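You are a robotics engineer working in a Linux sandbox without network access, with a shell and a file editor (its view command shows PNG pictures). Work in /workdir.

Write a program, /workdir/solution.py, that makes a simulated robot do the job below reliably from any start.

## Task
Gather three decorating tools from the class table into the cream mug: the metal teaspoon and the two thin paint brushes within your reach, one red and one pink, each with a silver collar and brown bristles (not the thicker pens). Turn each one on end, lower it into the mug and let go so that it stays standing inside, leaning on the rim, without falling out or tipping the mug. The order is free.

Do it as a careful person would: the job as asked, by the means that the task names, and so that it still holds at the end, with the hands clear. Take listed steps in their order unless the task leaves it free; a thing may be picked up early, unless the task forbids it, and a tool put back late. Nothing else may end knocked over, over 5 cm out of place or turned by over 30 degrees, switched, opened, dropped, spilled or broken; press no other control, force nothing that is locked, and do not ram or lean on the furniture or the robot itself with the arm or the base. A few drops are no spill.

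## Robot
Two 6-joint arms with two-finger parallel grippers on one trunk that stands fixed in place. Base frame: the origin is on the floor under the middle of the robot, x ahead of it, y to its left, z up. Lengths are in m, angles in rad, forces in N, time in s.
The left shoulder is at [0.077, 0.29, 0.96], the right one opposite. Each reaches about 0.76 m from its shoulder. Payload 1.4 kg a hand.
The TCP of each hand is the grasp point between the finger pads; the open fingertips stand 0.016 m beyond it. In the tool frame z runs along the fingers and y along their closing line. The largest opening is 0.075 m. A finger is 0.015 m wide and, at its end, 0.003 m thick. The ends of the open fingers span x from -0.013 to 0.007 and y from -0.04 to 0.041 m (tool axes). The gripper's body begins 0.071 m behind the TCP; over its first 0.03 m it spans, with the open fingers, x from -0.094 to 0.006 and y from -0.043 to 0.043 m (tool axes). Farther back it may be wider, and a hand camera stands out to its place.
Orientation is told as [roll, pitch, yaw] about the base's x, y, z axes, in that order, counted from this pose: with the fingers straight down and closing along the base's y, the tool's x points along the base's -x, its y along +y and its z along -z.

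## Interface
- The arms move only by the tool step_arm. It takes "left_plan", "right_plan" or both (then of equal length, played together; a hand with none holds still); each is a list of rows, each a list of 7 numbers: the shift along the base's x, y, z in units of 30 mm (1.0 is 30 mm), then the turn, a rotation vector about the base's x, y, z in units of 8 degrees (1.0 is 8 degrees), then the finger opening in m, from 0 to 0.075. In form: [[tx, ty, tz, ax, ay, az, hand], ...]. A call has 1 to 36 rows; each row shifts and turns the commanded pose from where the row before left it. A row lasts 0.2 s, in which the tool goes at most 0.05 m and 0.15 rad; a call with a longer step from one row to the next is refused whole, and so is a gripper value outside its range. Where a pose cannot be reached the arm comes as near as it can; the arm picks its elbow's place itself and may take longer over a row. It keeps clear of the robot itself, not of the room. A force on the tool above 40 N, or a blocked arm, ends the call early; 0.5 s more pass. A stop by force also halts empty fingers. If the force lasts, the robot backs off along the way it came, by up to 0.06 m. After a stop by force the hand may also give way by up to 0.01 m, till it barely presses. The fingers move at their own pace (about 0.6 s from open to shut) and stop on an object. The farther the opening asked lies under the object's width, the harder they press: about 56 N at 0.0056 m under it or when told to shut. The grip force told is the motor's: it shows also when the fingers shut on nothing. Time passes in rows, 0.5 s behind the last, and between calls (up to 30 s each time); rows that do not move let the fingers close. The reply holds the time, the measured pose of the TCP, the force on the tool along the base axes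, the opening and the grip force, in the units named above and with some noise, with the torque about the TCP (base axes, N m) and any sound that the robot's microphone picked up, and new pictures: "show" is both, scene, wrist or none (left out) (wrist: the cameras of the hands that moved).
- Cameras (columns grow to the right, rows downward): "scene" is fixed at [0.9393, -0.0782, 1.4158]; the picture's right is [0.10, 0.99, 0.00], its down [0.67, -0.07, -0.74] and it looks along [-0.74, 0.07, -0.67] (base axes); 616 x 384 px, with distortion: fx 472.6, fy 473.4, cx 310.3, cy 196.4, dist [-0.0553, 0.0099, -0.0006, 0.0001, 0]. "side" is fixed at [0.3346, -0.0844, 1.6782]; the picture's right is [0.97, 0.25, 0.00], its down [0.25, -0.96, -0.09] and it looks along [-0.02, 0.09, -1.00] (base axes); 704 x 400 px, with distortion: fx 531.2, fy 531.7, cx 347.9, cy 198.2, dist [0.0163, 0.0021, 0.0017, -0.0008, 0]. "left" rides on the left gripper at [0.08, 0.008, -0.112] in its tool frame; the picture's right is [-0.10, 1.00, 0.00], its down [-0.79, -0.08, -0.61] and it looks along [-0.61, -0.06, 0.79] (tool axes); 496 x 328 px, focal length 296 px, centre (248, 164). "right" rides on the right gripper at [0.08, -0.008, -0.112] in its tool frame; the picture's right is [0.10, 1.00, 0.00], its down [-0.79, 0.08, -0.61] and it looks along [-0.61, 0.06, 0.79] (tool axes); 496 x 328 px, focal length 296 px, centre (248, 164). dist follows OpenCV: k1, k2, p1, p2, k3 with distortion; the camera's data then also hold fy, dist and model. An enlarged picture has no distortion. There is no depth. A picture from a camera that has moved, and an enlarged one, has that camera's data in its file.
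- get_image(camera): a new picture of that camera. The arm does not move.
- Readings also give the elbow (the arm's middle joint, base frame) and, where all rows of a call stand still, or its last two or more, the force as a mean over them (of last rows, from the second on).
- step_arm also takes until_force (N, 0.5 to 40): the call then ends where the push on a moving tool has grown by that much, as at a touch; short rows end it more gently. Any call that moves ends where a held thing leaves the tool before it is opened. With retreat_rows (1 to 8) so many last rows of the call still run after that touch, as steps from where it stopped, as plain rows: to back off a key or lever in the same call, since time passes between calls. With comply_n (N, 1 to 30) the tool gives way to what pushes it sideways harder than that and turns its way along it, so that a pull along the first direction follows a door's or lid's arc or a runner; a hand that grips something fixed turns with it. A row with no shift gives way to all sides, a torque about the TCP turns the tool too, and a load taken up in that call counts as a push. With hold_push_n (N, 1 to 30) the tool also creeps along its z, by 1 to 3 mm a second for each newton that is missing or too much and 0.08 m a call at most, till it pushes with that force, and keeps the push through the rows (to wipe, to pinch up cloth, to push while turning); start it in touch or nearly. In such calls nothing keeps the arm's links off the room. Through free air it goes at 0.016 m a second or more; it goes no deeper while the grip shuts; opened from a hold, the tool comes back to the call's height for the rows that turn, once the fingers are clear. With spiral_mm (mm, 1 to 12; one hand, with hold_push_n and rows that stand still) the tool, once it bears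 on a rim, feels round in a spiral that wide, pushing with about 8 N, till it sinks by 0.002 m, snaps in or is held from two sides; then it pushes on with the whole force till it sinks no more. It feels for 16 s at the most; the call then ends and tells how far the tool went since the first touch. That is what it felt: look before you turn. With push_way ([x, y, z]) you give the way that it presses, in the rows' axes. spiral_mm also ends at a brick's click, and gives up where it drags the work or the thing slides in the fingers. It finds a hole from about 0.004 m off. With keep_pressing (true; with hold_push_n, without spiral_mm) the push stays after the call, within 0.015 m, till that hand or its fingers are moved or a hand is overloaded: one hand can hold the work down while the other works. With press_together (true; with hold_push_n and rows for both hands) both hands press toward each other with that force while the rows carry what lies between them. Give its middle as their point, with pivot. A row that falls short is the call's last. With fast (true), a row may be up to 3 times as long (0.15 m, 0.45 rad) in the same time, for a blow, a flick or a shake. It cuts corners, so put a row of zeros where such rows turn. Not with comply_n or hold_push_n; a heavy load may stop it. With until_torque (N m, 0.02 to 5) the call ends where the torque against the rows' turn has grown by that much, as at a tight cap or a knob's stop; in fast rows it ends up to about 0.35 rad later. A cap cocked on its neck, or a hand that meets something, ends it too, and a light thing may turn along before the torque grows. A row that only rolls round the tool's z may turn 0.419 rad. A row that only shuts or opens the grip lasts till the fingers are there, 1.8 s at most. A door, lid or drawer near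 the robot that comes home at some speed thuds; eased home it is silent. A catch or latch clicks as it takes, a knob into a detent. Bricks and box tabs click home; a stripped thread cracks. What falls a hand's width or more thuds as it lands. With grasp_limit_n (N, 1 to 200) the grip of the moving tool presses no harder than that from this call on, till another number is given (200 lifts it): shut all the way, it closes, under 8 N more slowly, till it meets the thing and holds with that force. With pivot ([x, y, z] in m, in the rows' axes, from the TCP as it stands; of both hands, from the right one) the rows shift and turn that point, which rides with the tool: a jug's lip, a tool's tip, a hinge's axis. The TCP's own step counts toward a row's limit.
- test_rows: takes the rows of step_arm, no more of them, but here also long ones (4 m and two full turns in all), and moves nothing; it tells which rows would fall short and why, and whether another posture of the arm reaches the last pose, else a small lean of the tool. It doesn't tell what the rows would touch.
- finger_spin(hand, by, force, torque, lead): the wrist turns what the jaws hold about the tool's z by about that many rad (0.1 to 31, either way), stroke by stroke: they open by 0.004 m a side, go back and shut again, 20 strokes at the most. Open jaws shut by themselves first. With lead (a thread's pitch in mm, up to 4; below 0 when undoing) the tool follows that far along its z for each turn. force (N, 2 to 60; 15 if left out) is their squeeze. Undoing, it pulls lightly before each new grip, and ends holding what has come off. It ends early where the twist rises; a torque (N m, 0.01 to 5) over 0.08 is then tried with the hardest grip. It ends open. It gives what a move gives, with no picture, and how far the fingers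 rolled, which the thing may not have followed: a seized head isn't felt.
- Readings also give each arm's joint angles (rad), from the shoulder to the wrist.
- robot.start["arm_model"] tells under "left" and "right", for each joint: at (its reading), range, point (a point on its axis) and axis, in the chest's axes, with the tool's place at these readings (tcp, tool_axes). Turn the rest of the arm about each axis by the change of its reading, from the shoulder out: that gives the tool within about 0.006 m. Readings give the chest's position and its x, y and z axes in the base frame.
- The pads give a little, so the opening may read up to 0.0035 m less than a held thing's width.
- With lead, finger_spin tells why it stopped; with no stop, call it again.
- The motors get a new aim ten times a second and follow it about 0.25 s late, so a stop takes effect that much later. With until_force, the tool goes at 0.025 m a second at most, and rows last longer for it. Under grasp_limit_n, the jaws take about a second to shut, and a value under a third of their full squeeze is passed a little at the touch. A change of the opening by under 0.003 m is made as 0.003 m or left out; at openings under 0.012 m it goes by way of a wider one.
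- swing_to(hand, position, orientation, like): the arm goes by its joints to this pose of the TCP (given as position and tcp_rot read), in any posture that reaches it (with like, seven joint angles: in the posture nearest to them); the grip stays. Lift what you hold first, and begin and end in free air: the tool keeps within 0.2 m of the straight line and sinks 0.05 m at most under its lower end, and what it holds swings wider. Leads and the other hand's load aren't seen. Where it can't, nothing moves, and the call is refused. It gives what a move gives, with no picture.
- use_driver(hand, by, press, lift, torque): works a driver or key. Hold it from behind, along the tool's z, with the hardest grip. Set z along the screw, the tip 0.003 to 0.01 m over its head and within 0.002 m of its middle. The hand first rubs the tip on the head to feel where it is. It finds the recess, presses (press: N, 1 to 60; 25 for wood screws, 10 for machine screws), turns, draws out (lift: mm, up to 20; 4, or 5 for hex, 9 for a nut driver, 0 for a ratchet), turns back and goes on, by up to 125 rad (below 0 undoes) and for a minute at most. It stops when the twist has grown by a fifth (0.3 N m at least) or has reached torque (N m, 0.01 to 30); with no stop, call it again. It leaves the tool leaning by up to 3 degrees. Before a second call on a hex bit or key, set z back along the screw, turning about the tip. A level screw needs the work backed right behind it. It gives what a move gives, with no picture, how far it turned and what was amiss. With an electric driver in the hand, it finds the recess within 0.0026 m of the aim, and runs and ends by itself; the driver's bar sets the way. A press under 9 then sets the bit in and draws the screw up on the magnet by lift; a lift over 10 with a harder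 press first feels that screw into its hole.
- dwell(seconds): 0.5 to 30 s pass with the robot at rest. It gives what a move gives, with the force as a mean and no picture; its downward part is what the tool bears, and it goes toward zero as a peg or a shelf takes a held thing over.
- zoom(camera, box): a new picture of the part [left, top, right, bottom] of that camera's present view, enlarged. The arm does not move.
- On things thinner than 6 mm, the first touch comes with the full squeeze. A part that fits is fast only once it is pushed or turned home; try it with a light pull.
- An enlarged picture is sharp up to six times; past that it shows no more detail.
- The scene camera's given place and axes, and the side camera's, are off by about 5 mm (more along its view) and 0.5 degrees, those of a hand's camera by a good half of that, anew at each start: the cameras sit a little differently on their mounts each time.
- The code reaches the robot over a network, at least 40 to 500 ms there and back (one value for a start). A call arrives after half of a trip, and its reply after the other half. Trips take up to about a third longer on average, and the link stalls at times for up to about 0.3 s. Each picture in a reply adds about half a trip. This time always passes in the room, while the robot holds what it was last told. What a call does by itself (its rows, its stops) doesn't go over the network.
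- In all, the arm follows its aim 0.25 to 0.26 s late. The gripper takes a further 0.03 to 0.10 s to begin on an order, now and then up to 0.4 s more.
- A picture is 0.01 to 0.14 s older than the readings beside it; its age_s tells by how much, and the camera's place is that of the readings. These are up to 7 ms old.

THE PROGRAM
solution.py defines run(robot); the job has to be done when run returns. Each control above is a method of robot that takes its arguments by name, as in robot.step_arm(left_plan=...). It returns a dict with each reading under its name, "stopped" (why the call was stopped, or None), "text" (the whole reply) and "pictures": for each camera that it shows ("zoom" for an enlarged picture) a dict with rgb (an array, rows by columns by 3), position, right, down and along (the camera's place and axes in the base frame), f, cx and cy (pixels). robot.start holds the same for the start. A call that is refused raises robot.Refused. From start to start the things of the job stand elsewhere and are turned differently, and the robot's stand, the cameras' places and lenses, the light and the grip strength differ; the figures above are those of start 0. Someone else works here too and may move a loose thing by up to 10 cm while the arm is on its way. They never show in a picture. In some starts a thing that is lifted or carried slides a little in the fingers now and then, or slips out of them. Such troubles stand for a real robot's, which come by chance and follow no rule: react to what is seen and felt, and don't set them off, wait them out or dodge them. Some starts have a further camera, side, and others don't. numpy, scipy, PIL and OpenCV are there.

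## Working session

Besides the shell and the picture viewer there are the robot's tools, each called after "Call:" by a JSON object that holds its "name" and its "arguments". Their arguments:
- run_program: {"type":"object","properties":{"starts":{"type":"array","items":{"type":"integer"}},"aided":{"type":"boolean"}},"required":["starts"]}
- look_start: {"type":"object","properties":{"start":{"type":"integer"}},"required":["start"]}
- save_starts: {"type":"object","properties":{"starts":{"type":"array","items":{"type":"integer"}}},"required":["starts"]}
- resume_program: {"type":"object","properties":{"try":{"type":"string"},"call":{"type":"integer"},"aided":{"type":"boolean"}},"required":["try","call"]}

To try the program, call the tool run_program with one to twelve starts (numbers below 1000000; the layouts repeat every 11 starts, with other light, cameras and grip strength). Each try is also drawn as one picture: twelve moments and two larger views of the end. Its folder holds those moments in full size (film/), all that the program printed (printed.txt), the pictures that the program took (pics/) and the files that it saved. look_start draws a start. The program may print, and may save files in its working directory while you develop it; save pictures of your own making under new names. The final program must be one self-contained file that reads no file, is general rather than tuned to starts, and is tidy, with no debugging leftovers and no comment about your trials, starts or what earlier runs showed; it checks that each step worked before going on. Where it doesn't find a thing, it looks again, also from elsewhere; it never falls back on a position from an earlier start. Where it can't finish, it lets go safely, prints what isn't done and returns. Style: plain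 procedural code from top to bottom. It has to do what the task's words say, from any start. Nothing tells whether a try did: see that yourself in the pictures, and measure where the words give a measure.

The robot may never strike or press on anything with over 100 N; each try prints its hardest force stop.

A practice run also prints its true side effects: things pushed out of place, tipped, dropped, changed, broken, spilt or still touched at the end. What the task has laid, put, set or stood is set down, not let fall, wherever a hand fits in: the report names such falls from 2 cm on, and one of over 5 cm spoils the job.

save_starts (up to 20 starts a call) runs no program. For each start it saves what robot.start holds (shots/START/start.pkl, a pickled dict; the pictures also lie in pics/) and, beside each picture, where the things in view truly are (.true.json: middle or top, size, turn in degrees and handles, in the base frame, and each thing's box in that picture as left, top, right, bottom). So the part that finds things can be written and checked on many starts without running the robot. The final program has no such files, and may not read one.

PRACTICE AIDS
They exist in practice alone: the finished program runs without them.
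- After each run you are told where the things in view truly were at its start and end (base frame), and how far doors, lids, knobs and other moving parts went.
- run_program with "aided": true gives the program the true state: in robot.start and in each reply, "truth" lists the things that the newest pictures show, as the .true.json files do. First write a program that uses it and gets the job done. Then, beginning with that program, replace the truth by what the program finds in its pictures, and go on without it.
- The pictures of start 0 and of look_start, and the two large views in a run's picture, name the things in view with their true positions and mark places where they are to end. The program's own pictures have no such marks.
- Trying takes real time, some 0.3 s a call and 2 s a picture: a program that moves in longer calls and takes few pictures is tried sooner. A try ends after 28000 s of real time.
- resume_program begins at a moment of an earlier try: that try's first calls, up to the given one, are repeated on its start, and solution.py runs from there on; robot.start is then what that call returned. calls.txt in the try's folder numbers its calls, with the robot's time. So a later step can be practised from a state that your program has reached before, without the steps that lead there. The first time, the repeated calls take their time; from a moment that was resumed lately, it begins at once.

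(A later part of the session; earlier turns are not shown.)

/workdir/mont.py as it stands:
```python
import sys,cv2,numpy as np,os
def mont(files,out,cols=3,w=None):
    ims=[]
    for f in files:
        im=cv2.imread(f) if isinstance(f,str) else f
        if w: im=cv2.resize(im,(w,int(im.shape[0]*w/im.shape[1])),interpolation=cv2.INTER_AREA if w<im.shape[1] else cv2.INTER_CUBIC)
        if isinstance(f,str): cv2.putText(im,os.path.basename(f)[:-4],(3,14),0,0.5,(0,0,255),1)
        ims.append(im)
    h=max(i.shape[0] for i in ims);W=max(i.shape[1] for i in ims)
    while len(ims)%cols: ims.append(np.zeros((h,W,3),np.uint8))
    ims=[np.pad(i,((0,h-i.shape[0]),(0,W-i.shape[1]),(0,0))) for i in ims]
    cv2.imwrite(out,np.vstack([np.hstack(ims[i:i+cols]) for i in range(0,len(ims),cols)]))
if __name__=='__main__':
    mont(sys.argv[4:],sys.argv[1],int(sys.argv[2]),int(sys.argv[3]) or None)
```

```bash
cd /workdir && cat src/b_vision.py
```

```text
# ----------------------------------------------------------- seeing the tools
# A tool's pose is the place of its tail end and the unit vector toward its head.

LENGTH = {"teaspoon": 0.140, "red brush": 0.135, "pink brush": 0.155}
LYING_HEIGHT = {"teaspoon": TABLE + 0.009, "red brush": TABLE + 0.0035, "pink brush": TABLE + 0.0035}
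BOWL_MIDDLE = 0.1175
SPOON_ARCH = [0, 0.022, 0.085, 0.1], [-0.0055, -0.007, 0.006, 0.0005]
SPOON_OUTLINE = [np.stack([along, side * np.interp(along, [0.015, 0.08], [0.004, 0.0015]), np.interp(along, *SPOON_ARCH)], -1)
                 for along in [np.linspace(0.002, 0.09, 10)] for side in (1, -1)]
SPOON_OUTLINE.append([BOWL_MIDDLE, 0, 0.0005] + [0.023, 0.0145, 0] * heading(np.linspace(-2.8, 2.8, 21)))
PAINT, REDNESS, THIN, GLINT = range(4)
EDGE = 0.05


def soft(value, low, high):
    return np.clip((value - low) / (high - low), 0, 1)


def balanced(view):
    """Log colours of the view, with the grey of the table cloth and the mat made neutral."""
    colours = np.log(blur(view["rgb"], 0.6) + 10)
    some = colours[::4, ::4][view["clear"][::4, ::4] > 0]
    grey = some[(np.ptp(some, axis=1) < 0.3) & (some[:, 1] > np.median(some[:, 1]))]
    return colours - (np.median(grey, 0) if len(grey) > 200 else np.median(some))


def standing_out(colours, size):
    """How far each pixel's log colour lies from the median of its surround."""
    levels = np.clip(64 * colours + 190, 0, 255).astype(np.uint8)
    return cv2.absdiff(levels, cv2.medianBlur(levels, 2 * int(size / 2) + 3)).max(2) / 64


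def with_marks(view, spot, before=None):
    """The view with maps of its edges and of how much each pixel looks like paint, is red, is thin and glints.

    With an earlier view from the same place, the things that have not changed are left out.
    """
    millimetre = 0.001 * view["f"] / norm(spot - view["at"])
    colours = balanced(view)
    red, green, blue = colours.transpose(2, 0, 1)
    paint = soft(np.minimum(red - green, red + blue - 2 * green), 0.06, 0.36)
    tint = blur(np.dstack([red - green, green - blue]), 2 * millimetre)
    steel = (soft(tint[..., 0], -0.14, -0.05) * soft(tint[..., 0], 0.3, 0.18) * soft(tint[..., 1], 0.55, 0.35)
             * soft(blur(green, 2 * millimetre), -1.6, -1.1))
    if before is not None:
        scale = view["f"] / before["f"]
        shift = [view[key] - scale * before[key] + (scale - 1) / 2 for key in ("cx", "cy")]
        change = colours - cv2.warpAffine(balanced(before), np.c_[scale * np.eye(2), shift], green.shape[::-1])
        colours, steel = change - np.median(change, (0, 1)), 1
        paint = paint * soft(np.abs(colours).max(2), 0.1, 0.25)
    thin = np.tanh(blur(standing_out(colours, 20 * millimetre), 0.8 * millimetre) / 0.2) * (1 - paint)
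    glint = steel * np.tanh(blur(standing_out(colours, 10 * millimetre), 2.5 * millimetre) / 0.15)
    down, right = np.gradient(blur(colours, 0.25 * millimetre), 1 / millimetre, axis=(0, 1))
    edges = blur(np.dstack([part.mean(2) for part in (down ** 2 - right ** 2, -2 * down * right, down ** 2 + right ** 2)]),
                 0.8 * millimetre)
    return dict(view, marks=np.dstack([paint, (red - green) / 0.15, thin, glint]).astype(np.float32),
                edges=edges[..., :2] / (edges[..., 2:] + EDGE ** 2))


def tool_parts(name):
    """Each part's mark, stations along the tool, offsets of its inside and surround, and weight.

    A negative weight stands for places where the mark has to be absent.
    """
    length = LENGTH[name]
    if name == "teaspoon":
        return [(THIN, np.linspace(0.003, 0.088, 10), 0.0015, 0.01, 0.7),
                (GLINT, np.linspace(0.105, 0.131, 4), 0.007, 0.024, 1),
                (THIN, np.array([-0.013, -0.009, -0.005]), 0.0, 0.01, -0.5)]
    return [(PAINT, np.linspace(0.003, length - 0.037, 16), 0.001, 0.007, 1),
            (THIN, length - np.array([0.028, 0.023, 0.018]), 0.001, 0.008, 0.2),
            (REDNESS, length - np.array([0.009, 0.006]), 0.0, 0.007, 0.4),
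            (PAINT, np.r_[-0.008, -0.003, length - np.array([0.031, 0.025, 0.019])], 0.0, 0.02, -1)]


def outline_match(view, points, in_sight):
    """How well the picture's edges run along each of the lines of points."""
    middles = (points[:, 1:] + points[:, :-1]) / 2
    edges, seen = sample(view, view["edges"], middles)
    run = np.diff(project(view, points), axis=1) @ [1, 1j]
    agreement = np.real((edges @ [1, -1j]) * (run / (np.abs(run) + 1e-6)) ** 2)
    return np.maximum(np.where(seen & in_sight(middles), agreement, 0.2).mean(1), 0)


def likeness(view, name, tails, ways, ups, in_sight=lambda points: True):
    """How well a marked view shows the tool in each of the poses, from 0 to 1."""
    across = np.cross(tails - view["at"], ways)
    across /= norm(across)[:, None]
    result = np.ones(len(tails))
    for mark, stations, inside, outside, weight in tool_parts(name):
        arch = np.interp(stations, *SPOON_ARCH) * (name == "teaspoon")
        spine = tails[:, None] + stations[:, None] * ways[:, None] + arch[:, None] * ups[:, None]
        points = spine[:, :, None] + np.array([-inside, inside, -outside, outside])[:, None] * across[:, None, None]
        values, shown = sample(view, view["marks"], points.reshape(len(tails), -1, 3))
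        values, shown = values.reshape(len(tails), -1, 4, 4), shown.reshape(len(tails), -1, 4)
        seen = shown[..., :2].all(-1) & in_sight(spine)
        contrast = np.clip(values[..., :2, mark].mean(-1) - (values[..., 2:, mark] * shown[..., 2:]).max(-1), 0, 1)
        evidence = np.where(seen, contrast if weight > 0 else 1 - contrast, 0.3 if weight > 0 else 0.8).mean(1)
        if mark == PAINT and weight > 0:
            redder = soft((values[..., :2, REDNESS].mean(-1) * seen).max(1), 3.5, 4.4)
            evidence *= 0.5 + 0.5 * (redder if name == "red brush" else 1 - redder)
        result *= 1 - abs(weight) * (1 - evidence)
    if name == "teaspoon":
        axes = np.stack(np.broadcast_arrays(ways, np.cross(ups, ways), ups), -1)
        left, right, bowl = (outline_match(view, placed(tails, axes, line), in_sight) for line in SPOON_OUTLINE)
        result = np.sqrt(result * (left + right) / 2 * soft(bowl, 0.1, 0.7))
    return result


def best_fit(score, guesses, steps, keep=6):
    """Improve the best few guesses on ever finer grids; gives the best values and their score."""
    scores = np.concatenate([score(guesses[i:i + 4000]) for i in range(0, len(guesses), 4000)])
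    nudges = np.stack(grid(*[step * np.array([0, -2, -1, 1, 2]) if step else [0] for step in steps]), -1)
    found = []
    for _ in range(keep):
        values = guesses[scores.argmax()]
        scores[(np.abs(guesses - values) <= 5 * np.array(steps)).all(1)] = -1
        for scale in (2, 1, 1, 0.5, 0.25):
            tried = score(values + scale * nudges)
            values = values + scale * nudges[tried.argmax()]
        found.append((values, tried.max()))
    return max(found, key=lambda fit: fit[1])


def fit_lying(view, name, anchor, guesses):
    """The best pose on the table, from guesses of the angle and of the place of a point at anchor from the tail."""
    def poses(values):
        ways = heading(values[:, 2])
        return np.c_[values[:, :2], np.full(len(values), LYING_HEIGHT[name])] - anchor * ways, ways

    values, score = best_fit(lambda v: likeness(view, name, *poses(v), UP[None]), guesses, [0.0015, 0.0015, 0.02])
    tails, ways = poses(values[None])
    return (tails[0], ways[0]), score


def find_lying(view, name, centre, half):
    """The tool on the table within a square: its pose and its likeness."""
    view = with_marks(view, centre)
    points = plane_points(centre, half, 0.002, LYING_HEIGHT[name])
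    marks, seen = sample(view, view["marks"], points)
    if name == "teaspoon":
        anchor, mark = BOWL_MIDDLE, blur(marks[..., GLINT] * seen, 4) - blur(marks[..., GLINT] * seen, 12)
        likely = (mark > 0.2) & (mark > 0.9 * cv2.dilate(mark, disc(5)))
    else:
        anchor, mark = LENGTH[name] / 2, marks[..., PAINT] * seen
        likely = (mark > 0.6) & (cv2.blur(mark, (13, 13)) < 0.6)
    likely &= within_reach(points)
    if not likely.any():
        return None, 0.0
    spots = points[likely][np.argsort(-mark[likely])[:1200]]
    index, angle = grid(np.arange(len(spots)), np.radians(np.arange(0, 360, 3)))
    return fit_lying(view, name, anchor, np.c_[spots[index, :2], angle])


def refind_lying(view, name, tail, way):
    """The tool close to where it was seen before: its pose and its likeness."""
    along, aside, angle = grid(np.linspace(-0.018, 0.018, 13), np.linspace(-0.012, 0.012, 13), np.linspace(-0.1, 0.1, 7))
    middles = tail + (LENGTH[name] / 2 + along[:, None]) * way + aside[:, None] * np.cross(UP, way)
    guesses = np.c_[middles[:, :2], np.arctan2(way[1], way[0]) + angle]
    return fit_lying(with_marks(view, middles.mean(0)), name, LENGTH[name] / 2, guesses)


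def within_reach(points):
    return np.minimum(*(norm(points - shoulder(hand)) for hand in SIDE)) < 0.8


# ------------------------------------------------------------- seeing the mug

MUG_FLOOR, MUG_RIM, MUG_INNER, MUG_OUTER = TABLE + 0.009, TABLE + 0.097, 0.035, 0.039
HANDLE_TOP, HANDLE_OUT = TABLE + 0.086, 0.077
AROUND = heading(np.radians(np.arange(0, 360, 10)))


def cream_marks(view):
    """Maps of the brightness and of how well the colour fits the mug's glaze."""
    red, green, blue = balanced(view).transpose(2, 0, 1)
    warm, yellow = blur(red - green, 1), blur(green - blue, 1)
    cream = soft(yellow, 0.03, 0.08) * soft(yellow, 0.28, 0.22) * soft(warm, -0.05, -0.01) * soft(warm, 0.13, 0.09)
    return np.dstack([green, cream]).astype(np.float32)


def find_mug(view, centre, half):
    """The mug within a square, by its bright rim round a shaded inside: the middle of its foot and its likeness."""
    marks = cream_marks(view)

    def score(values):
        middles = np.c_[values, np.full(len(values), MUG_RIM)][:, None]
        (rim, rim_seen), (wall, seen), (deep, _) = (sample(view, marks, middles + radius * AROUND)
                                                    for radius in (0.037, 0.0325, 0.026))
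        evidence = np.tanh(np.maximum(rim[..., 0] - wall[..., 0], 0) / 0.25) * np.maximum(wall[..., 1], deep[..., 1])
        return np.where(rim_seen & seen, evidence, 0.15).mean(1)

    points = plane_points(centre, half, 0.003, MUG_RIM)
    inside, seen = sample(view, marks, points)
    likely = (blur(inside[..., 1] * seen, 4) > 0.3) & within_reach(points)
    if not likely.any():
        return None, 0.0
    values, best = best_fit(score, points[likely][:, :2], [0.0015, 0.0015])
    return np.r_[values, TABLE], best


# ------------------------------------------- seeing tools in the hand and the mug

def past_mug(view, mug, points):
    """Which of the points the mug's wall does not hide."""
    rays = view["at"] - points
    at_rim = points + rays * (np.maximum(MUG_RIM - points[..., 2], 0) / rays[..., 2])[..., None]
    inside = norm((points - mug)[..., :2]) < MUG_OUTER
    return (points[..., 2] > MUG_RIM) | (inside == (norm((at_rim - mug)[..., :2]) < MUG_OUTER - 0.004 * inside))


def ends(name, foot, rise, head_up):
    """Tail and way of a tool that is given by its lower end."""
    return (foot, rise) if head_up else (foot + LENGTH[name] * rise, -rise)


def find_held(view, before, name, grip, pose, opening, mug):
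    """The grip that a view shows, as the tool may have slid and turned between the pads, and its likeness."""
    position, axes = pose
    view = with_marks(view, position, before)
    pinch = grip["foot"] + (LENGTH[name] - 0.02) * grip["rise"]
    spread = np.array([0.7, 0.06, 0.025, 0.025])
    hidden = np.zeros_like(view["clear"])
    for part in (finger_points(opening, 1), finger_points(opening, -1), CARRIAGE, WRIST):
        if norm(placed(position, axes, part).mean(0) - view["at"]) < norm(position - view["at"]) + 0.01:
            cv2.fillConvexPoly(hidden, cv2.convexHull(project(view, placed(position, axes, part)).astype(np.int32)), 1)
    view["clear"] = view["clear"] * (1 - hidden)

    def grips(values):
        rise = turn(values[:, :1] * [0, 1, 0]) @ grip["rise"]
        up = np.cross([0, np.sign(grip["rise"][0]), 0], rise)
        return pinch + values[:, 2:3] * [0, 1, 0] + values[:, 3:] * up - (LENGTH[name] - 0.02 + values[:, 1:2]) * rise, rise, up

    def score(values):
        foot, rise, up = (vector @ axes.T for vector in grips(values))
        found = likeness(view, name, *ends(name, position + foot, rise, grip["by_head"]), up, lambda p: past_mug(view, mug, p))
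        return found / (1 + norm(values / spread) ** 2)

    guesses = np.stack(grid(np.linspace(-0.8, 0.8, 55), np.linspace(-0.03, 0.03, 11), *[np.linspace(-0.009, 0.009, 7)] * 2), -1)
    values, best = best_fit(score, guesses, [0.015, 0.002, 0.001, 0.001])
    foot, rise, _ = grips(values[None])
    return dict(grip, foot=foot[0], rise=rise[0]), best * (1 + norm(values / spread) ** 2)


def find_standing(views, mugs, name, head_up):
    """The tool standing in the mug and leaning on its rim, from views with the mug's place in each.

    Gives its foot, counted from the mug's place, with its rise, and its likeness.
    """
    views = [with_marks(view, mug + 0.06 * UP) for view, mug in zip(views, mugs)]

    def poses(values):
        feet = np.c_[values[:, :2], np.full(len(values), MUG_FLOOR + 0.002 - TABLE)]
        rises = (MUG_RIM - TABLE) * UP + values[:, 3:4] * heading(values[:, 2]) - feet
        return feet, rises / norm(rises)[:, None]

    def score(values):
        feet, rises = poses(values)
        ups = np.cross(rises, heading(values[:, 2] + np.pi / 2 * values[:, 4]))
        ups /= norm(ups)[:, None]
        found = [likeness(view, name, *ends(name, mug + feet, rises, head_up), ups, lambda p: past_mug(view, mug, p))
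                 * soft(norm(np.cross(rises, view["at"] - mug - feet)) / norm(view["at"] - mug), 0.03, 0.15)
                 for view, mug in zip(views, mugs)]
        return np.mean(found, 0) * (norm(values[:, :2]) < MUG_INNER) * (np.abs(values[:, 3] - 0.03) < 0.01)

    across = np.linspace(-0.03, 0.03, 11)
    guesses = np.stack(grid(across, across, np.radians(np.arange(0, 360, 5)), [0.03], range(4 if name == "teaspoon" else 1)), -1)
    values, best = best_fit(score, guesses[norm(guesses[:, :2]) < MUG_INNER], [0.002, 0.002, 0.04, 0.002, 0])
    feet, rises = poses(values[None])
    return (feet[0], rises[0]), best
```

```bash
cd /workdir && cat src/c_plan.py src/d_act.py
```

```text
# ---------------------------------------------------------------- planning
# A tool is taken near one end, with the rest of it under the sloping side of the fingers,
# so that it hangs down when the hand comes to the mug from the side. A grip tells where
# the tool lies in the hand: its free end ("foot") and the way from there to its other end ("rise").

CROSSBAR = ([-0.03, -0.41, 0.83], [0.2, 0.41, 0.89])
CLUTTER_TOP = TABLE + 0.09
PARKED = np.radians([68, -5, 85, 65, 90, 0])
IN_VIEW = np.array([-0.04, 0.0, 0.13])
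DROP = 0.007


def shortfall(gap, wanted):
    """0 where the gap is as wide as wanted, 1 where it is gone, and steeply more beyond."""
    return (np.maximum(wanted - gap, 0) / wanted) ** 2


def grip_opening(name, by_head):
    return 0.046 if name == "teaspoon" and by_head else 0.024


def standing_points(rig, lowest):
    """Points of the tools that already stand in the mug."""
    points = [foot + np.linspace(0, LENGTH[name], 24)[:, None] * rise for name, (foot, rise) in rig["standing"].items()]
    points = np.reshape(points, (-1, 3))
    return points[points[:, 2] > lowest]


def mug_top(rig):
    return standing_points(rig, MUG_RIM)[:, 2].max(initial=MUG_RIM)


def crowding(rig, hand, position, axes, opening):
    """Cost of poses for coming near the joints' limits, the trunk, the mug and what stands in it."""
    ring = rig["mug"] * [1, 1, 0]
    mug = np.concatenate([ring + MUG_OUTER * AROUND + height * UP for height in (MUG_RIM, MUG_RIM - 0.04)])
    handle = np.concatenate([ring + radius * AROUND[::2] + height * UP
                             for radius, height in ((0.058, HANDLE_TOP), (HANDLE_OUT, HANDLE_TOP - 0.018))])
    gaps = [gap_to_hand(position, axes, opening, points).min(-1, initial=1)
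            for points in (mug, standing_points(rig, MUG_RIM), handle)]
    trunk = gap_to_box(placed(position, axes, hand_points(opening)), *CROSSBAR).min(-1)
    return (np.minimum(shortfall(joint_room(joints_for(hand, position, axes)), 0.08), 2) + 8 * shortfall(trunk, 0.035)
            + 8 * shortfall(gaps[0], 0.014) + 4 * shortfall(gaps[1] - 0.004, 0.016) + np.minimum(shortfall(gaps[2], 0.012), 3))


def pick_pose(name, tail, way, by_head, tilt, roll):
    """The hand's pose with its fingertips on the table, and the grip that it gets there."""
    length, rise = LENGTH[name], way if by_head else -way
    foot = tail if by_head else tail + length * way
    ahead = -np.sign(tilt) * rise
    axes = hand_axes(np.arctan2(ahead[1], ahead[0]), tilt, roll)
    position = foot + (length - (0.022 if by_head else 0.018)) * rise - axes @ [0.005 * np.sign(tilt), 0, 0.016]
    position -= (foot[2] - TABLE) * np.cross(ahead, axes[:, 1]) / np.cos(roll)
    return position, axes, {"foot": (foot - position) @ axes, "rise": rise @ axes, "by_head": by_head}


def hover_place(name, tail, way, axes):
    """Where the hand's camera has the whole tool in view before the fingers."""
    return tail + LENGTH[name] / 2 * way - axes @ IN_VIEW


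def nearest_joints(hand, position, axes):
    """Joint angles within their ranges for a pose; where it is out of reach, the hand keeps its height and leans."""
    q = joints_for(hand, position, axes)
    if joint_room(q) >= 0:
        return q

    def misfit(angles):
        place, turned = tool_pose(hand, angles)
        return np.r_[(place - position) * [10, 10, 100], (turned - axes).ravel()]

    return least_squares(misfit, np.clip(q, JOINT_LOW + 0.01, JOINT_HIGH - 0.01), bounds=(JOINT_LOW, JOINT_HIGH)).x


def insertion(rig, name, grip, axes, shift, heights):
    """The hand's places while the tool's foot sinks to each of the heights, its shaft staying inside the rim."""
    rise, heights = axes @ grip["rise"], np.asarray(heights)[:, None, None]
    slant = rise / rise[:, 2:] * [1, 1, 0]
    feet = rig["mug"] * [1, 1, 0] + shift + heights * UP - slant * np.maximum(MUG_RIM - heights, 0) / 2
    return feet - axes @ grip["foot"], feet


def plan_release(rig, hand, name, grip):
    """The best way to stand a held tool in the mug: its cost, the hand's axes and the shift from the mug's middle."""
    lean, toward, spin = grid(np.radians([5, 11, 17, 23]), np.radians(np.arange(0, 360, 30)), np.radians(np.arange(0, 360, 8)))
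    upright = Rotation.align_vectors([UP], [grip["rise"]])[0].as_matrix()
    axes = turn(lean[:, None] * heading(toward + np.pi / 2)) @ turn(spin[:, None] * UP) @ upright
    heights = [MUG_FLOOR + DROP, MUG_RIM - 0.03, mug_top(rig) + 0.02]
    places, _ = insertion(rig, name, grip, axes, 0, heights)
    room = joint_room(joints_for(hand, places, np.broadcast_to(axes, places.shape + (3,)))).min(0)
    shifts = np.vstack([[0, 0, 0], 0.012 * AROUND[::6]])
    index, shift = grid(np.nonzero(room > 0)[0], np.arange(len(shifts)))
    if not len(index):
        return np.inf, None, None
    axes, shift = axes[index], shifts[shift]
    places, feet = insertion(rig, name, grip, axes, shift, heights)
    rise = axes @ grip["rise"]
    half_width = 0.012 if name == "teaspoon" and not grip["by_head"] else 0.004
    at_rim = feet[0] + rise * ((MUG_RIM - feet[0, :, 2]) / rise[:, 2])[:, None]
    walls = MUG_INNER - np.maximum(norm((feet[0] - rig["mug"])[:, :2]) + half_width, norm((at_rim - rig["mug"])[:, :2]) + 0.004)
    cost = 2 * lean[index] + 20 * norm(shift) + 3 * shortfall(walls, 0.016) + shortfall(room[index], 0.08)
    others = standing_points(rig, 0) - feet[0][:, None]
    apart = norm(np.cross(others, rise[:, None])).min(-1, initial=1) - half_width - 0.004
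    cost += 2 * shortfall(apart, 0.014)
    best = np.argsort(cost)[:500]
    cost = cost[best] + sum(crowding(rig, hand, place[best], axes[best], grip_opening(name, grip["by_head"])) for place in places[:2])
    lowest = placed(places[0][best], axes[best], hand_points(0))[..., 2].min(1)
    cost += 4 * shortfall(lowest - TABLE - 0.03, 0.06)
    return cost.min(), axes[best[cost.argmin()]], shift[best[cost.argmin()]]


def plan_pick(rig, name, tail, way, spent=()):
    """The best hand, end, tilt and roll for taking a lying tool, or None; spent ones cost more."""
    options = []
    for hand in SIDE:
        for by_head in (False, True):
            for tilt in np.radians([10, 17, 24, 31, 38, 45, -10, -17, -24]):
                rolled = []
                for roll in np.radians([0, 7, -7, 14, -14, 21, -21]):
                    position, axes, grip = pick_pose(name, tail, way, by_head, tilt, roll)
                    places = np.array([position, position + 0.04 * UP, hover_place(name, tail, way, axes)])
                    axes = np.array([axes] * 3)
                    if joint_room(joints_for(hand, places[:2], axes[:2])).min() > 0.025:
                        cost = crowding(rig, hand, places, axes, grip_opening(name, by_head)).max() + 15 * roll ** 2
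                        rolled.append((cost, roll, grip))
                if rolled:
                    cost, roll, grip = min(rolled, key=lambda option: option[0])
                    cost += 10 * max(tilt - 0.3, 0) ** 2 if tilt > 0 else 1.5 + 20 * tilt ** 2
                    cost += (by_head == (name == "teaspoon")) + spent.count((hand, by_head))
                    options.append((cost, hand, by_head, tilt, roll, grip))
    best, lowest = None, 30
    for cost, hand, by_head, tilt, roll, grip in sorted(options, key=lambda option: option[0]):
        if cost < lowest:
            cost += plan_release(rig, hand, name, grip)[0]
        if cost < lowest:
            best, lowest = (hand, by_head, tilt, roll), cost
    return best


def gap_to_cylinder(points, centre, radius, top):
    out, above = norm(points[..., :2] - centre[:2]) - radius, points[..., 2] - top
    return np.where((out > 0) & (above > 0), np.hypot(out, above), np.maximum(out, above))


def route(rig, hand, goal, load=None):
    """Joint waypoints to the goal that keep the hand and its load over the things on the table."""
    start = true_joints(rig, hand)
    body = hand_points(rig["opening"][hand])
    share = np.linspace(0, 1, 21)[:, None]
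    bends = np.sin(np.pi * share * [1, 2, 3, 4])
    top = mug_top(rig) if rig["mug"] is not None else None

    def path(values):
        return start + share * (goal - start) + bends @ values.reshape(-1, 6)

    def misfit(values):
        q = path(values)
        points = placed(*tool_pose(hand, q), body if load is None else np.vstack([body, load]))
        gaps = [points[..., 2] - CLUTTER_TOP, gap_to_box(points, *CROSSBAR) - 0.025]
        if top is not None:
            gaps.append(gap_to_cylinder(points, rig["mug"], 0.08, top))
        terms = [values * np.repeat([1, 2, 3, 4], 6), 100 * np.maximum(0.015 - np.min(gaps, -1), 0), 100 * np.minimum(joint_room(q), 0)]
        if load is not None:
            middle = points[:, len(body):].mean(1)
            terms.append(8 * (middle - middle[0] - share * (middle[-1] - middle[0])))
        return np.concatenate([term.ravel() for term in terms])

    return path(least_squares(misfit, np.zeros(24), max_nfev=25).x)[1:]


def viewpoint(rig, hand, spot, roll=None):
    """Joint angles from which the hand's camera looks down on a spot, or None."""
    yaw, tilt, lean, distance = grid(np.radians(np.arange(0, 360, 12)), np.radians([-25, -15, -5, 5, 15, 25]),
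                                     np.radians([-15, 0, 15]), [0.24, 0.29, 0.34])
    axes = hand_axes(yaw, tilt, lean)
    sight = axes @ [-0.45, 0, 0.893]
    position = spot - axes @ rig["mount"][hand][0] - distance[:, None] * sight
    q = joints_for(hand, position, axes)
    points = placed(position, axes, hand_points(WIDE_OPEN))
    free = (joint_room(q) > 0.03) & (points[..., 2].min(1) > CLUTTER_TOP + 0.04) & (gap_to_box(points, *CROSSBAR).min(1) > 0.04)
    if rig["mug"] is not None:
        free &= gap_to_cylinder(points, rig["mug"], 0.08, mug_top(rig)).min(1) > 0.025
    effort = np.abs(q[:, 5] - roll) if roll is not None else 0.1 * norm(q - true_joints(rig, hand))
    cost = effort + 5 * (1 + sight[:, 2]) + 2 * distance
    return q[free][cost[free].argmin()] if free.any() else None
# ------------------------------------------------------------------ looking

WORK_AREA = np.stack(grid([0.16, 0.82], [-0.46, 0.46], [TABLE, TABLE + 0.1]), -1)
WORK_MIDDLE = np.array([0.5, 0.0, TABLE])
SURE = {"teaspoon": 0.25, "red brush": 0.62, "pink brush": 0.62, "mug": 0.6}


def travel(rig, hand, goal, load=None):
    return follow(rig, hand, route(rig, hand, goal, load), 0.045 if load is None else 0.035)


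def park(rig, hand):
    goal = PARKED * [SIDE[hand], 1, 1, 1, 1, 1]
    rig["opening"][hand] = WIDE_OPEN
    if np.abs(true_joints(rig, hand) - goal).max() > 0.2:
        travel(rig, hand, goal)


def look_at(rig, hand, spot, roll=None):
    """Take a hand picture of a spot from above; None if the arm cannot get there."""
    goal = viewpoint(rig, hand, spot, roll)
    if goal is None or travel(rig, hand, goal):
        return None
    return hand_view(rig, hand)


def registered(rig, view):
    return register(rig, view) or calibrated(rig, view)


def patterned_spots(rig, hand):
    """Places on the table with much pattern that the hand's camera can look at, best first."""
    survey = calibrated(rig, rig["survey"])
    points = plane_points(WORK_MIDDLE, 0.45, 0.0015, TABLE)
    pattern, _ = texture(survey, points)
    light = sample(survey, balanced(survey), points)[0].min(2) > -0.45
    worth = blur(np.minimum(np.abs(pattern), 0.4) * light, 35)[::20, ::20].ravel()
    spots = points[::20, ::20].reshape(-1, 3)
    worth *= soft(norm(spots - shoulder(hand)), 0.85, 0.55) * soft(norm(spots - WORK_MIDDLE), 0.6, 0.2)
    chosen = []
    for _ in range(3):
        chosen.append(spots[worth.argmax()])
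        worth *= norm(spots - chosen[-1]) > 0.1
    return chosen


def calibrate(rig, hand):
    """Register hand pictures taken with the wrist rolled three ways; tells whether enough of them fitted."""
    views, fitted = [], 0
    spots = patterned_spots(rig, hand)
    for spot, roll in zip(2 * spots, [-1.5, 0, 1.5, 0.7, -0.7, 0]):
        view = look_at(rig, hand, spot, roll)
        if view is not None:
            views.append(view)
            fitted += register(rig, view, coarse=True) is not None
        if fitted == 3:
            break
    done = fitted > 1 and register_fingertips(rig, views)
    park(rig, hand)
    return done
```

```bash
cd /workdir && cat dev/exp2.py dev/record.py dev/lib.py build.py
```

```text
def P(*a): print(*[np.round(x, 3) if isinstance(x, (np.ndarray, float, np.floating)) else x for x in a])
def state(rig, hand, tag):
    r = rig["reply"]; p, R = tool_pose(hand, true_joints(rig, hand))
    tip = placed(p, R, hand_points(r[hand + "_opening"]))[:, 2].min()
    return '%s %.0f F%.0f o%.1f|' % (tag, (tip - TABLE) * 1000, r[hand + "_ft_force"][2], r[hand + "_opening"] * 1000)
EV = []
def mark(rig, tag, **kw):
    EV.append(dict(tag=tag, call=len(LOG) - 1, error=rig["error"].copy(), mug=rig["mug"].copy(), standing=dict(rig["standing"]), **kw))
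def holding(rig, hand):
    return rig["reply"][hand + "_opening"] > 0.0008
def run(robot):
    np.set_printoptions(precision=3, suppress=True, linewidth=200)
    rig = make_rig(robot)
    for hand in SIDE: park(rig, hand)
    rig["survey"] = scene_view(rig, WORK_AREA)
    rig["mug"], sc = find_mug(rig["survey"], WORK_MIDDLE, 0.45)
    P('cal', [calibrate(rig, hand) for hand in SIDE])
    tries = []
    for _ in range(6):
        view = scene_view(rig, WORK_AREA)
        rig["mug"], sc = find_mug(view, WORK_MIDDLE, 0.45)
        mark(rig, 'scene')
        waiting = [n for n in LENGTH if n not in rig["standing"]]
        if not waiting: break
        name = min(waiting, key=lambda n: tries.count(n) // 2); tries.append(name)
        tail, way, s2 = find_lying(view, name, WORK_MIDDLE, 0.45)
        if s2 < SURE[name]: P(name, 'not found', s2); continue
        plan = plan_pick(rig, name, tail, way)
        if plan is None: P(name, 'no plan'); continue
        hand, by_head, tilt, roll = plan
        position, axes, grip = pick_pose(name, tail, way, *plan[1:])
        travel(rig, hand, nearest_joints(hand, hover_place(name, tail, way, axes), axes))
        view = registered(rig, hand_view(rig, hand))
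        mark(rig, 'hover', name=name, hand=hand, tail=tail, way=way)
        t2, w2, s3 = find_lying(view, name, tail + LENGTH[name] / 2 * way, 0.07)
        P(name, hand, 'head' if by_head else 'tail', np.degrees([tilt, roll]), 'scores', sc, s2, s3)
        if s3 > 0.5 * SURE[name] and w2 @ way > 0.98 and norm(t2 - tail) < 0.02: tail, way = t2, w2
        position, axes, grip = pick_pose(name, tail, way, *plan[1:])
        rig["opening"][hand] = grip_opening(name, by_head)
        at = lambda h: nearest_joints(hand, position + h * UP, axes)
        follow(rig, hand, [at(0.04), at(0.022)], 0.025)
        follow(rig, hand, [at(0.018)], 0.01)
        view = hand_view(rig, hand)
        mark(rig, 'near', name=name, hand=hand, tail=tail, way=way)
        follow(rig, hand, [at(0.004)], 0.005)
        step(rig, hand, [[0] * 6 + [rig["opening"][hand]]] * 5, hold_push_n=3, push_way=[0, 0, -1])
        text = state(rig, hand, 'push')
        step(rig, hand, [[0, 0, 0.004 / 0.03, 0, 0, 0, rig["opening"][hand]]] + [[0] * 6 + [rig["opening"][hand]]] * 2); text += state(rig, hand, 'eased')
        set_opening(rig, hand, 0.0); text += state(rig, hand, 'shut')
        hand_view(rig, hand); mark(rig, 'shut', name=name, hand=hand, grip=grip)
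        follow(rig, hand, [at(0.04), at(0.09)], 0.02)
        if holding(rig, hand):
            cost, axes, shift = plan_release(rig, hand, name, grip)
            hs = np.linspace(mug_top(rig) + 0.02, MUG_FLOOR + DROP, 6)
            places, feet = insertion(rig, name, grip, axes[None], shift, hs)
            load = grip["foot"] + np.linspace(0, LENGTH[name], 5)[:, None] * grip["rise"]
            q = nearest_joints(hand, places[0, 0], axes)
            travel(rig, hand, q, load); follow(rig, hand, [q]); text += state(rig, hand, 'entry')
        if holding(rig, hand):
            hand_view(rig, hand); mark(rig, 'entry_wrist', name=name, hand=hand, grip=grip)
            view = scene_view(rig, rig["mug"] + np.stack(grid([-0.1, 0.1], [-0.1, 0.1], [0, 0.3]), -1))
            mark(rig, 'entry', name=name, hand=hand, grip=grip)
            seen, s4 = find_held(view, name, grip, tool_pose(hand, true_joints(rig, hand)), rig["reply"][hand + "_opening"], rig["mug"])
            P('   ', text, 'cost', cost, 'held', s4, np.round((seen["foot"] - grip["foot"]) * 1000))
            if s4 > 0.6 * SURE[name]: grip = seen
            hs = [mug_top(rig) + 0.02, MUG_RIM + 0.005, MUG_RIM - 0.025, MUG_RIM - 0.05, MUG_FLOOR + DROP]
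            places, feet = insertion(rig, name, grip, axes[None], shift, hs)
            qs = [nearest_joints(hand, p[0], axes) for p in places]
            follow(rig, hand, qs[:3], 0.015)
            hand_view(rig, hand); mark(rig, 'mid_wrist', name=name, hand=hand, grip=grip)
            scene_view(rig, rig["mug"] + np.stack(grid([-0.06, 0.06], [-0.06, 0.06], [0, 0.2]), -1)); mark(rig, 'mid', name=name, hand=hand, grip=grip)
            follow(rig, hand, qs[3:], 0.015); follow(rig, hand, qs[-1:]); text = state(rig, hand, 'in')
            hand_view(rig, hand); mark(rig, 'in_wrist', name=name, hand=hand, grip=grip)
            set_opening(rig, hand, grip_opening(name, by_head))
            p = places[-1, 0] - 0.03 * axes[:, 2]
            follow(rig, hand, [nearest_joints(hand, p + h * UP, axes) for h in (0.015, 0.08)], 0.02)
            rise = axes @ grip["rise"]; d = rise * [1, 1, 0]; d /= norm(d); foot = rig["mug"] - 0.03 * d + 0.01 * UP; top = rig['mug'] + 0.097 * UP + 0.032 * d
            rig['standing'][name] = (foot, (top - foot) / norm(top - foot))
            rig["opening"][hand] = WIDE_OPEN
            look_at(rig, hand, rig["mug"] + 0.06 * UP); mark(rig, 'above', name=name, hand=hand, grip=grip)
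        if name not in rig['standing']: P('   ', text)
        park(rig, hand)
    _pickle.dump((rig['error'], rig['doubt'], EV), open('cal.pkl', 'wb'))
import pickle as _pickle, traceback as _tb, time as _time
_inner_run = run
LOG = []
class _Rec:
    def __init__(s, robot):
        s._r = robot; s.start = robot.start; s.Refused = robot.Refused
        LOG.append(('start', {}, robot.start))
    def __getattr__(s, name):
        f = getattr(s._r, name)
        def call(**kw):
            r = f(**kw); LOG.append((name, kw, r))
            if r.get('stopped'): print('   [call %d %s stopped: %s]' % (len(LOG) - 1, name, r['stopped']))
            return r
        return call
def run(robot):
    t = _time.process_time()
    try: _inner_run(_Rec(robot))
    finally:
        print('cpu', round(_time.process_time() - t, 1))
        _pickle.dump(LOG, open('log.pkl', 'wb'))
import pickle,glob,sys,os,time,numpy as np,cv2
sys.path.insert(0,'/workdir')
from mont import mont
np.set_printoptions(precision=3,suppress=True,linewidth=200)
def load_src(g):
    for f in sorted(glob.glob('/workdir/src/*.py')): exec(compile(open(f).read(),f,'exec'),g)
load_src(globals())
class Fake:
    def __init__(s,start): s.start=start
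def truth_of(reply):
    T={}
    for t in reply.get('truth') or []:
        if t['name'] in('paint brush','teaspoon','mug') and t['size'][0] in(0.136,0.156,0.14,0.116):
            k={0.136:'red',0.156:'pink',0.14:'spoon',0.116:'mug'}[t['size'][0]];u=heading(np.radians(t['yaw']));c=np.array(t['centre'])
            T[k]=(c-0.019*u if k=='mug' else c,u)
    return T
import feas
LAY=None
def layout(s):
    global LAY
    if LAY is None:
        d=os.getcwd();os.chdir('/workdir');LAY=feas.layouts();os.chdir(d)
    return LAY[s%11]
def load(run,cal=True):
    log=pickle.load(open(f'/workdir/runs/{run}/log.pkl','rb'))
    rig=make_rig(Fake(log[0][2]))
    if cal and os.path.exists(f'/workdir/runs/{run}/cal.pkl'): rig['error'],rig['doubt']=pickle.load(open(f'/workdir/runs/{run}/cal.pkl','rb'))[:2]
    views=[]
    for i,(name,kw,r) in enumerate(log[1:],1):
        if 'left_joint angles' in r: rig['reply']=r
        for cam,p in (r.get('pictures') or {}).items():
            v=make_view(rig,kw['camera'] if cam=='zoom' else cam,p);v['call']=i;v['zoom']=cam=='zoom';v['reply']=rig['reply'];views.append(v)
    z=[]
    for name,kw,r in log[1:]:
        if name=='zoom': z.append(r['pictures']['zoom'])
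        elif z: break
    rig['survey']=make_view(rig,'scene',stitched(z))
    return rig,views,log
def bgr(x): return np.ascontiguousarray(np.clip(x[...,::-1],0,255).astype(np.uint8))
def zoom_views(rig, log):
    """call -> stitched scene view (keyed by the last call of each run of zooms), with the reply before it"""
    out={};z=[];reply=log[0][2]
    for i,(name,kw,r) in enumerate(log[1:]+[('end',{}, {})],1):
        if name=='zoom' and kw['camera']=='scene': z.append(r['pictures']['zoom']);tr=r.get('truth');continue
        if z: v=make_view(rig,'scene',stitched(z));v['reply']=reply;v['truth']=tr;v['call']=i-1;out[i-1]=v;z=[]
        if 'left_joint angles' in r: reply=r
    return out
def draw_line(im,view,a,b,col,k=1):
    p=project(view,np.array([a,b]))*k
    cv2.line(im,tuple(p[0].astype(int)),tuple(p[1].astype(int)),col,1,cv2.LINE_AA);cv2.circle(im,tuple(p[0].astype(int)),3,col,1)
def events(run): return pickle.load(open(f'/workdir/runs/{run}/cal.pkl','rb'))[2]
KEY={'teaspoon':0.14,'red brush':0.136,'pink brush':0.156,'mug':0.116}
def true_thing(reply,name):
    for t in reply.get('truth') or []:
        if t['name']=={'teaspoon':'teaspoon','mug':'mug'}.get(name,'paint brush') and abs(max(t['size'])-KEY[name])<0.0015 and (name!='mug' or abs(t['centre'][2]-0.779)<0.01): return t
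import sys,glob
src=''.join(open(f).read().rstrip('\n')+'\n\n\n' for f in sorted(glob.glob('src/*.py'))).rstrip('\n')+'\n'
for f in sys.argv[1:]: src+='\n\n'+open(f).read()
if len(sys.argv)>1: src+='\n\n'+open('dev/record.py').read()
open('solution.py','w').write(src)
compile(src,'solution.py','exec')
print(len(src.splitlines()),'lines')
```

```bash
cd /workdir && cat t16.py t21.py t20.py t13.py mkbench.py; C=4 python3 t16.py teaspoon entry 009_start1 009_start3 009_start5 009_start6 009_start7 009_start8 009_start9 009_start10
```

```text
import sys;exec(open('dev/lib.py').read())
# usage: t16.py name tags runs...
name=sys.argv[1];tags=sys.argv[2].split(',');out=[]
for run in sys.argv[3:]:
    rig,views,log=load(run);Z=zoom_views(rig,log);V={v['call']:v for v in views if not v['zoom']}
    for e in events(run):
        if e['tag'] in tags and name in(e.get('name'),'all') or (e['tag']=='scene' and 'scene' in tags and len(e['standing'])==3):
            v=Z.get(e['call']) or V[e['call']];im=bgr(v['rgb'])
            if e['tag'] in('entry','mid','scene','above'):
                c=project(v,e['mug']+(0.16 if e['tag']=='entry' else 0.1)*UP);h=v['f']*(0.13 if e['tag']=='entry' else 0.09)/norm(e['mug']+0.1*UP-v['at'])
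                im=cv2.warpAffine(im,np.array([[165/h,0,165-c[0]*165/h],[0,165/h,165-c[1]*165/h]]),(330,330),flags=cv2.INTER_CUBIC)
            else: im=im[:,83:413]
            im=np.ascontiguousarray(im);cv2.putText(im,run[4:]+' '+e['tag'],(3,14),0,0.5,(0,0,255),1);out.append(im)
mont(out,'v/m.png',int(os.environ.get('C',len(tags))))
exec(open('dev/lib.py').read())
B=pickle.load(open('dev/bench.pkl','rb'))
def V(b): return dict(b['view'],rgb=b['view']['rgb'].astype(np.float32))
def job(k):
    b=B[k];s=B[k+1]
    if s['tag']!='scene' or s['run']!=b['run']: return None
    vs=[V(b),V(s)];f=[find_mug(v,s['mug'],0.03) for v in vs];mugs=[x[0] for x in f]
    heads={x['name']:x['grip']['by_head'] for x in B if x['run']==b['run'] and x['tag']=='above'}
    res={}
    for name in LENGTH:
        t0=time.time();(foot,rise),sc=find_standing(vs,mugs,name,heads.get(name,False));t=b['truth'].get(name) or s['truth'].get(name);tm=b['truth'].get('mug') or s['truth'].get('mug')
        err=None
        if name in b['standing'] and t and tm: mc=tm[0]-0.019*tm[1];err=norm((foot+LENGTH[name]/2*rise-(t[0]-mc))[:2])*1000
        res[name]=(name in b['standing'],sc,foot,rise,err,time.time()-t0)
    return k,res,mugs,[x[1] for x in f]
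from multiprocessing import Pool
cv2.setNumThreads(1)
R=[r for r in Pool(2).map(job,[k for k,b in enumerate(B[:-1]) if b['tag']=='above']) if r]
for name in LENGTH:
    r=[x[1][name] for x in R];r.sort(key=lambda x:x[1])
    print(name,'in',np.round([x[1] for x in r if x[0]],2),'\n  err',np.round([x[4] or -1 for x in r if x[0]]),'\n  out',np.round([x[1] for x in r if not x[0]],2),'t',max(x[5] for x in r))
print('mug wrist score',np.sort([x[3][0] for x in R])[:5],'wrist-scene',np.round([norm(x[2][0]-x[2][1])*1000 for x in R]))
out=[]
bad=sorted(R,key=lambda x:-max([(y[4] or 0) for y in x[1].values()]))[:9]
for k,res,mugs,_ in bad:
    for b,m in zip(B[k:k+2],mugs):
        v=V(b);c=project(v,m+0.09*UP);h=v['f']*0.075/norm(m+0.1*UP-v['at']);z=135/h
        im=cv2.warpAffine(bgr(v['rgb']),np.array([[z,0,135-c[0]*z],[0,z,135-c[1]*z]]),(270,270),flags=cv2.INTER_CUBIC);v2=dict(v,f=v['f']*z,cx=135+(v['cx']-c[0])*z,cy=135+(v['cy']-c[1])*z)
        for (name,y),col in zip(res.items(),[(255,0,0),(0,255,0),(0,255,255)]):
            if y[0]: draw_line(im,v2,m+y[2],m+y[2]+LENGTH[name]*y[3],col)
        cv2.putText(im,b['run']+' '+' '.join('%.2f'%y[1] for y in res.values()),(3,12),0,0.45,(0,0,255),1);out.append(im)
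mont(out,'v/m.png',6)
exec(open('dev/lib.py').read())
B=pickle.load(open('dev/bench.pkl','rb'))
def V(b): return dict(b['view'],rgb=b['view']['rgb'].astype(np.float32))
def job(k):
    b=B[k];v=V(b);name=b['name'];t=b['truth'].get(name)
    if b['tag'] in('hover','near'):
        (tl,w),s=refind_lying(v,name,b['tail'],b['way']);there=t is not None and norm((t[0]-b['tail']-LENGTH[name]/2*b['way'])[:2])<0.025
        n=np.cross(UP,b['way']);d=tl-b['tail']
        off=max(refind_lying(v,name,b['tail']+x*n,b['way'])[1] for x in(-0.045,0.045))
        return k,there,s,d@b['way']*1000,(d+(LENGTH[name]/2)*(w-b['way']))@n*1000,off,None if t is None else (tl+LENGTH[name]/2*w-t[0])@w*1000
    before=V([x for x in B[:k] if x['tag']=='scene'][-1]);g,s=find_held(v,before,name,b['grip'],b['pose'],b['opening'],b['mug']);p,R=b['pose']
    mid=lambda g:p+R@(g['foot']+LENGTH[name]/2*g['rise'])
    return k,s,g,None if t is None else (t[0]-mid(b['grip']))*1000,None if t is None else (t[0]-mid(g))*1000
from multiprocessing import Pool
cv2.setNumThreads(1)
if 'l' in sys.argv[1]:
  for tag in('hover','near'):
    for name in LENGTH:
        r=Pool(2).map(job,[k for k,b in enumerate(B) if b['tag']==tag and b['name']==name])
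        print(tag,name,'there',np.sort([x[2] for x in r if x[1]]).round(2)[:8],'gone',np.round([x[2] for x in r if not x[1]],2),'off',np.sort([x[5] for x in r]).round(2)[::-1][:4])
        print('    along',np.round([x[3] for x in r if x[1]]),'lat',np.round([x[4] for x in r if x[1]]),'vs truth',np.round([x[6] for x in r if x[1]]))
if 'h' in sys.argv[1]:
    out=[]
    for name in LENGTH:
      if len(sys.argv)>2 and sys.argv[2] not in name: continue
      for k,s,g,d0,d1 in Pool(2).map(job,[k for k,b in enumerate(B) if b['tag']=='entry' and b['name']==name]):
        b=B[k];v=V(b);p,R=b['pose'];print(b['run'],name,b['grip']['by_head'],round(s,2),'dfoot',np.round((g['foot']-b['grip']['foot'])*1000),'truth-nominal',d0 is not None and d0.round(),'truth-fit',d1 is not None and d1.round())
        im=bgr(v['rgb'])
        for gg,col in((b['grip'],(255,0,0)),(g,(0,255,0))):
            f=p+R@gg['foot'];draw_line(im,v,f,f+LENGTH[name]*R@gg['rise'],col)
        c=project(v,p+R@(b['grip']['foot']+0.07*b['grip']['rise']));h=v['f']*0.09/norm(p-v['at'])
        im=cv2.warpAffine(im,np.array([[135/h,0,135-c[0]*135/h],[0,135/h,135-c[1]*135/h]]),(270,270),flags=cv2.INTER_AREA);cv2.putText(im,'%s %.2f'%(b['run'],s),(3,12),0,0.45,(0,0,255),1);out.append(im)
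    mont(out,'v/m.png',6)
exec(open('dev/lib.py').read())
K={'teaspoon':'spoon','red brush':'red','pink brush':'pink'}
rig=load('006_start0',False)[0]
for s in range(11):
    L=layout(s);rig['mug']=np.r_[L['mug'][0][:2],TABLE];rig['standing']={}
    for name,k in K.items():
        c,u,ln=L[k];tail=np.r_[(c-u*ln/2)[:2],LYING_HEIGHT[name]];t=time.time()
        p=plan_pick(rig,name,tail,u);t=time.time()-t
        if p is None: print(s,k,'NONE');continue
        hand,by_head,tilt,roll=p
        P,R,grip=pick_pose(name,tail,u,*p[1:])
        cost,Rr,shift=plan_release(rig,hand,name,grip)
        pl,feet=insertion(rig,name,grip,Rr[None],shift,[MUG_FLOOR+DROP]);rise=Rr@grip['rise']
        print(s,k,hand[0],'head' if by_head else 'tail',np.degrees([tilt,roll]).round(),'pick',crowding(rig,hand,P,R,0.03).round(1),np.degrees(joints_for(hand,P,R)).round(),'rel',round(cost,1),'lean',np.degrees(np.arccos(rise[2])).round(),np.degrees(np.arctan2(rise[1],rise[0])).round(),np.degrees(joints_for(hand,pl[0,0],Rr)).round(),f't{t:.1f}')
        d=rise*[1,1,0];d/=norm(d);foot=feet[0,0]-DROP*UP;top=rig['mug']+0.097*UP+0.032*d
        rig['standing'][name]=(foot,(top-foot)/norm(top-foot))
exec(open('dev/lib.py').read())
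B=[]
def slim(v):
    v={k:v[k] for k in('rgb','clear','at','axes','f','cx','cy','camera','tool') if k in v};v['rgb']=np.clip(v['rgb'],0,255).astype(np.uint8);return v
def pose_of(t,name):
    c=np.array(t['centre'])
    if name=='teaspoon': u=c-np.array(t['handles'][0]);u=u/norm(u) if t['foot_top_z'][1]>0.8 else heading(np.radians(t['yaw']))
    else: u=heading(np.radians(t['yaw']))
    return c,u
for run in sorted(os.path.basename(os.path.dirname(p)) for p in glob.glob('runs/*/cal.pkl')):
    if run[:3]=='006':
        rig,views,log=load(run);L=layout(int(run.split('start')[1]))
        B.append(dict(run=run,tag='scene',view=slim(calibrated(rig,rig['survey'])),truth={n:L[k][:2] for n,k in(('teaspoon','spoon'),('red brush','red'),('pink brush','pink'))},standing={},mug=L['mug'][0]));continue
    if run[:3] not in sys.argv[1:]: continue
    rig,views,log=load(run);Z=zoom_views(rig,log);V={v['call']:v for v in views if not v['zoom']}
    for e in events(run):
        v=Z.get(e['call']) or V.get(e['call'])
        if v is None: continue
        rig['error']=e['error'];truth={}
        for n in list(LENGTH)+['mug']:
            t=true_thing(log[e['call']][2],n)
            if t: truth[n]=pose_of(t,n)+(t,)
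        d=dict(e,run=run,view=slim(calibrated(rig,v)),truth=truth)
        if 'hand' in e: rig['reply']=v['reply'];d['pose']=tool_pose(e['hand'],true_joints(rig,e['hand']));d['opening']=v['reply'][e['hand']+'_opening']
        B.append(d)
pickle.dump(B,open('dev/bench.pkl','wb'));print(len(B))
```

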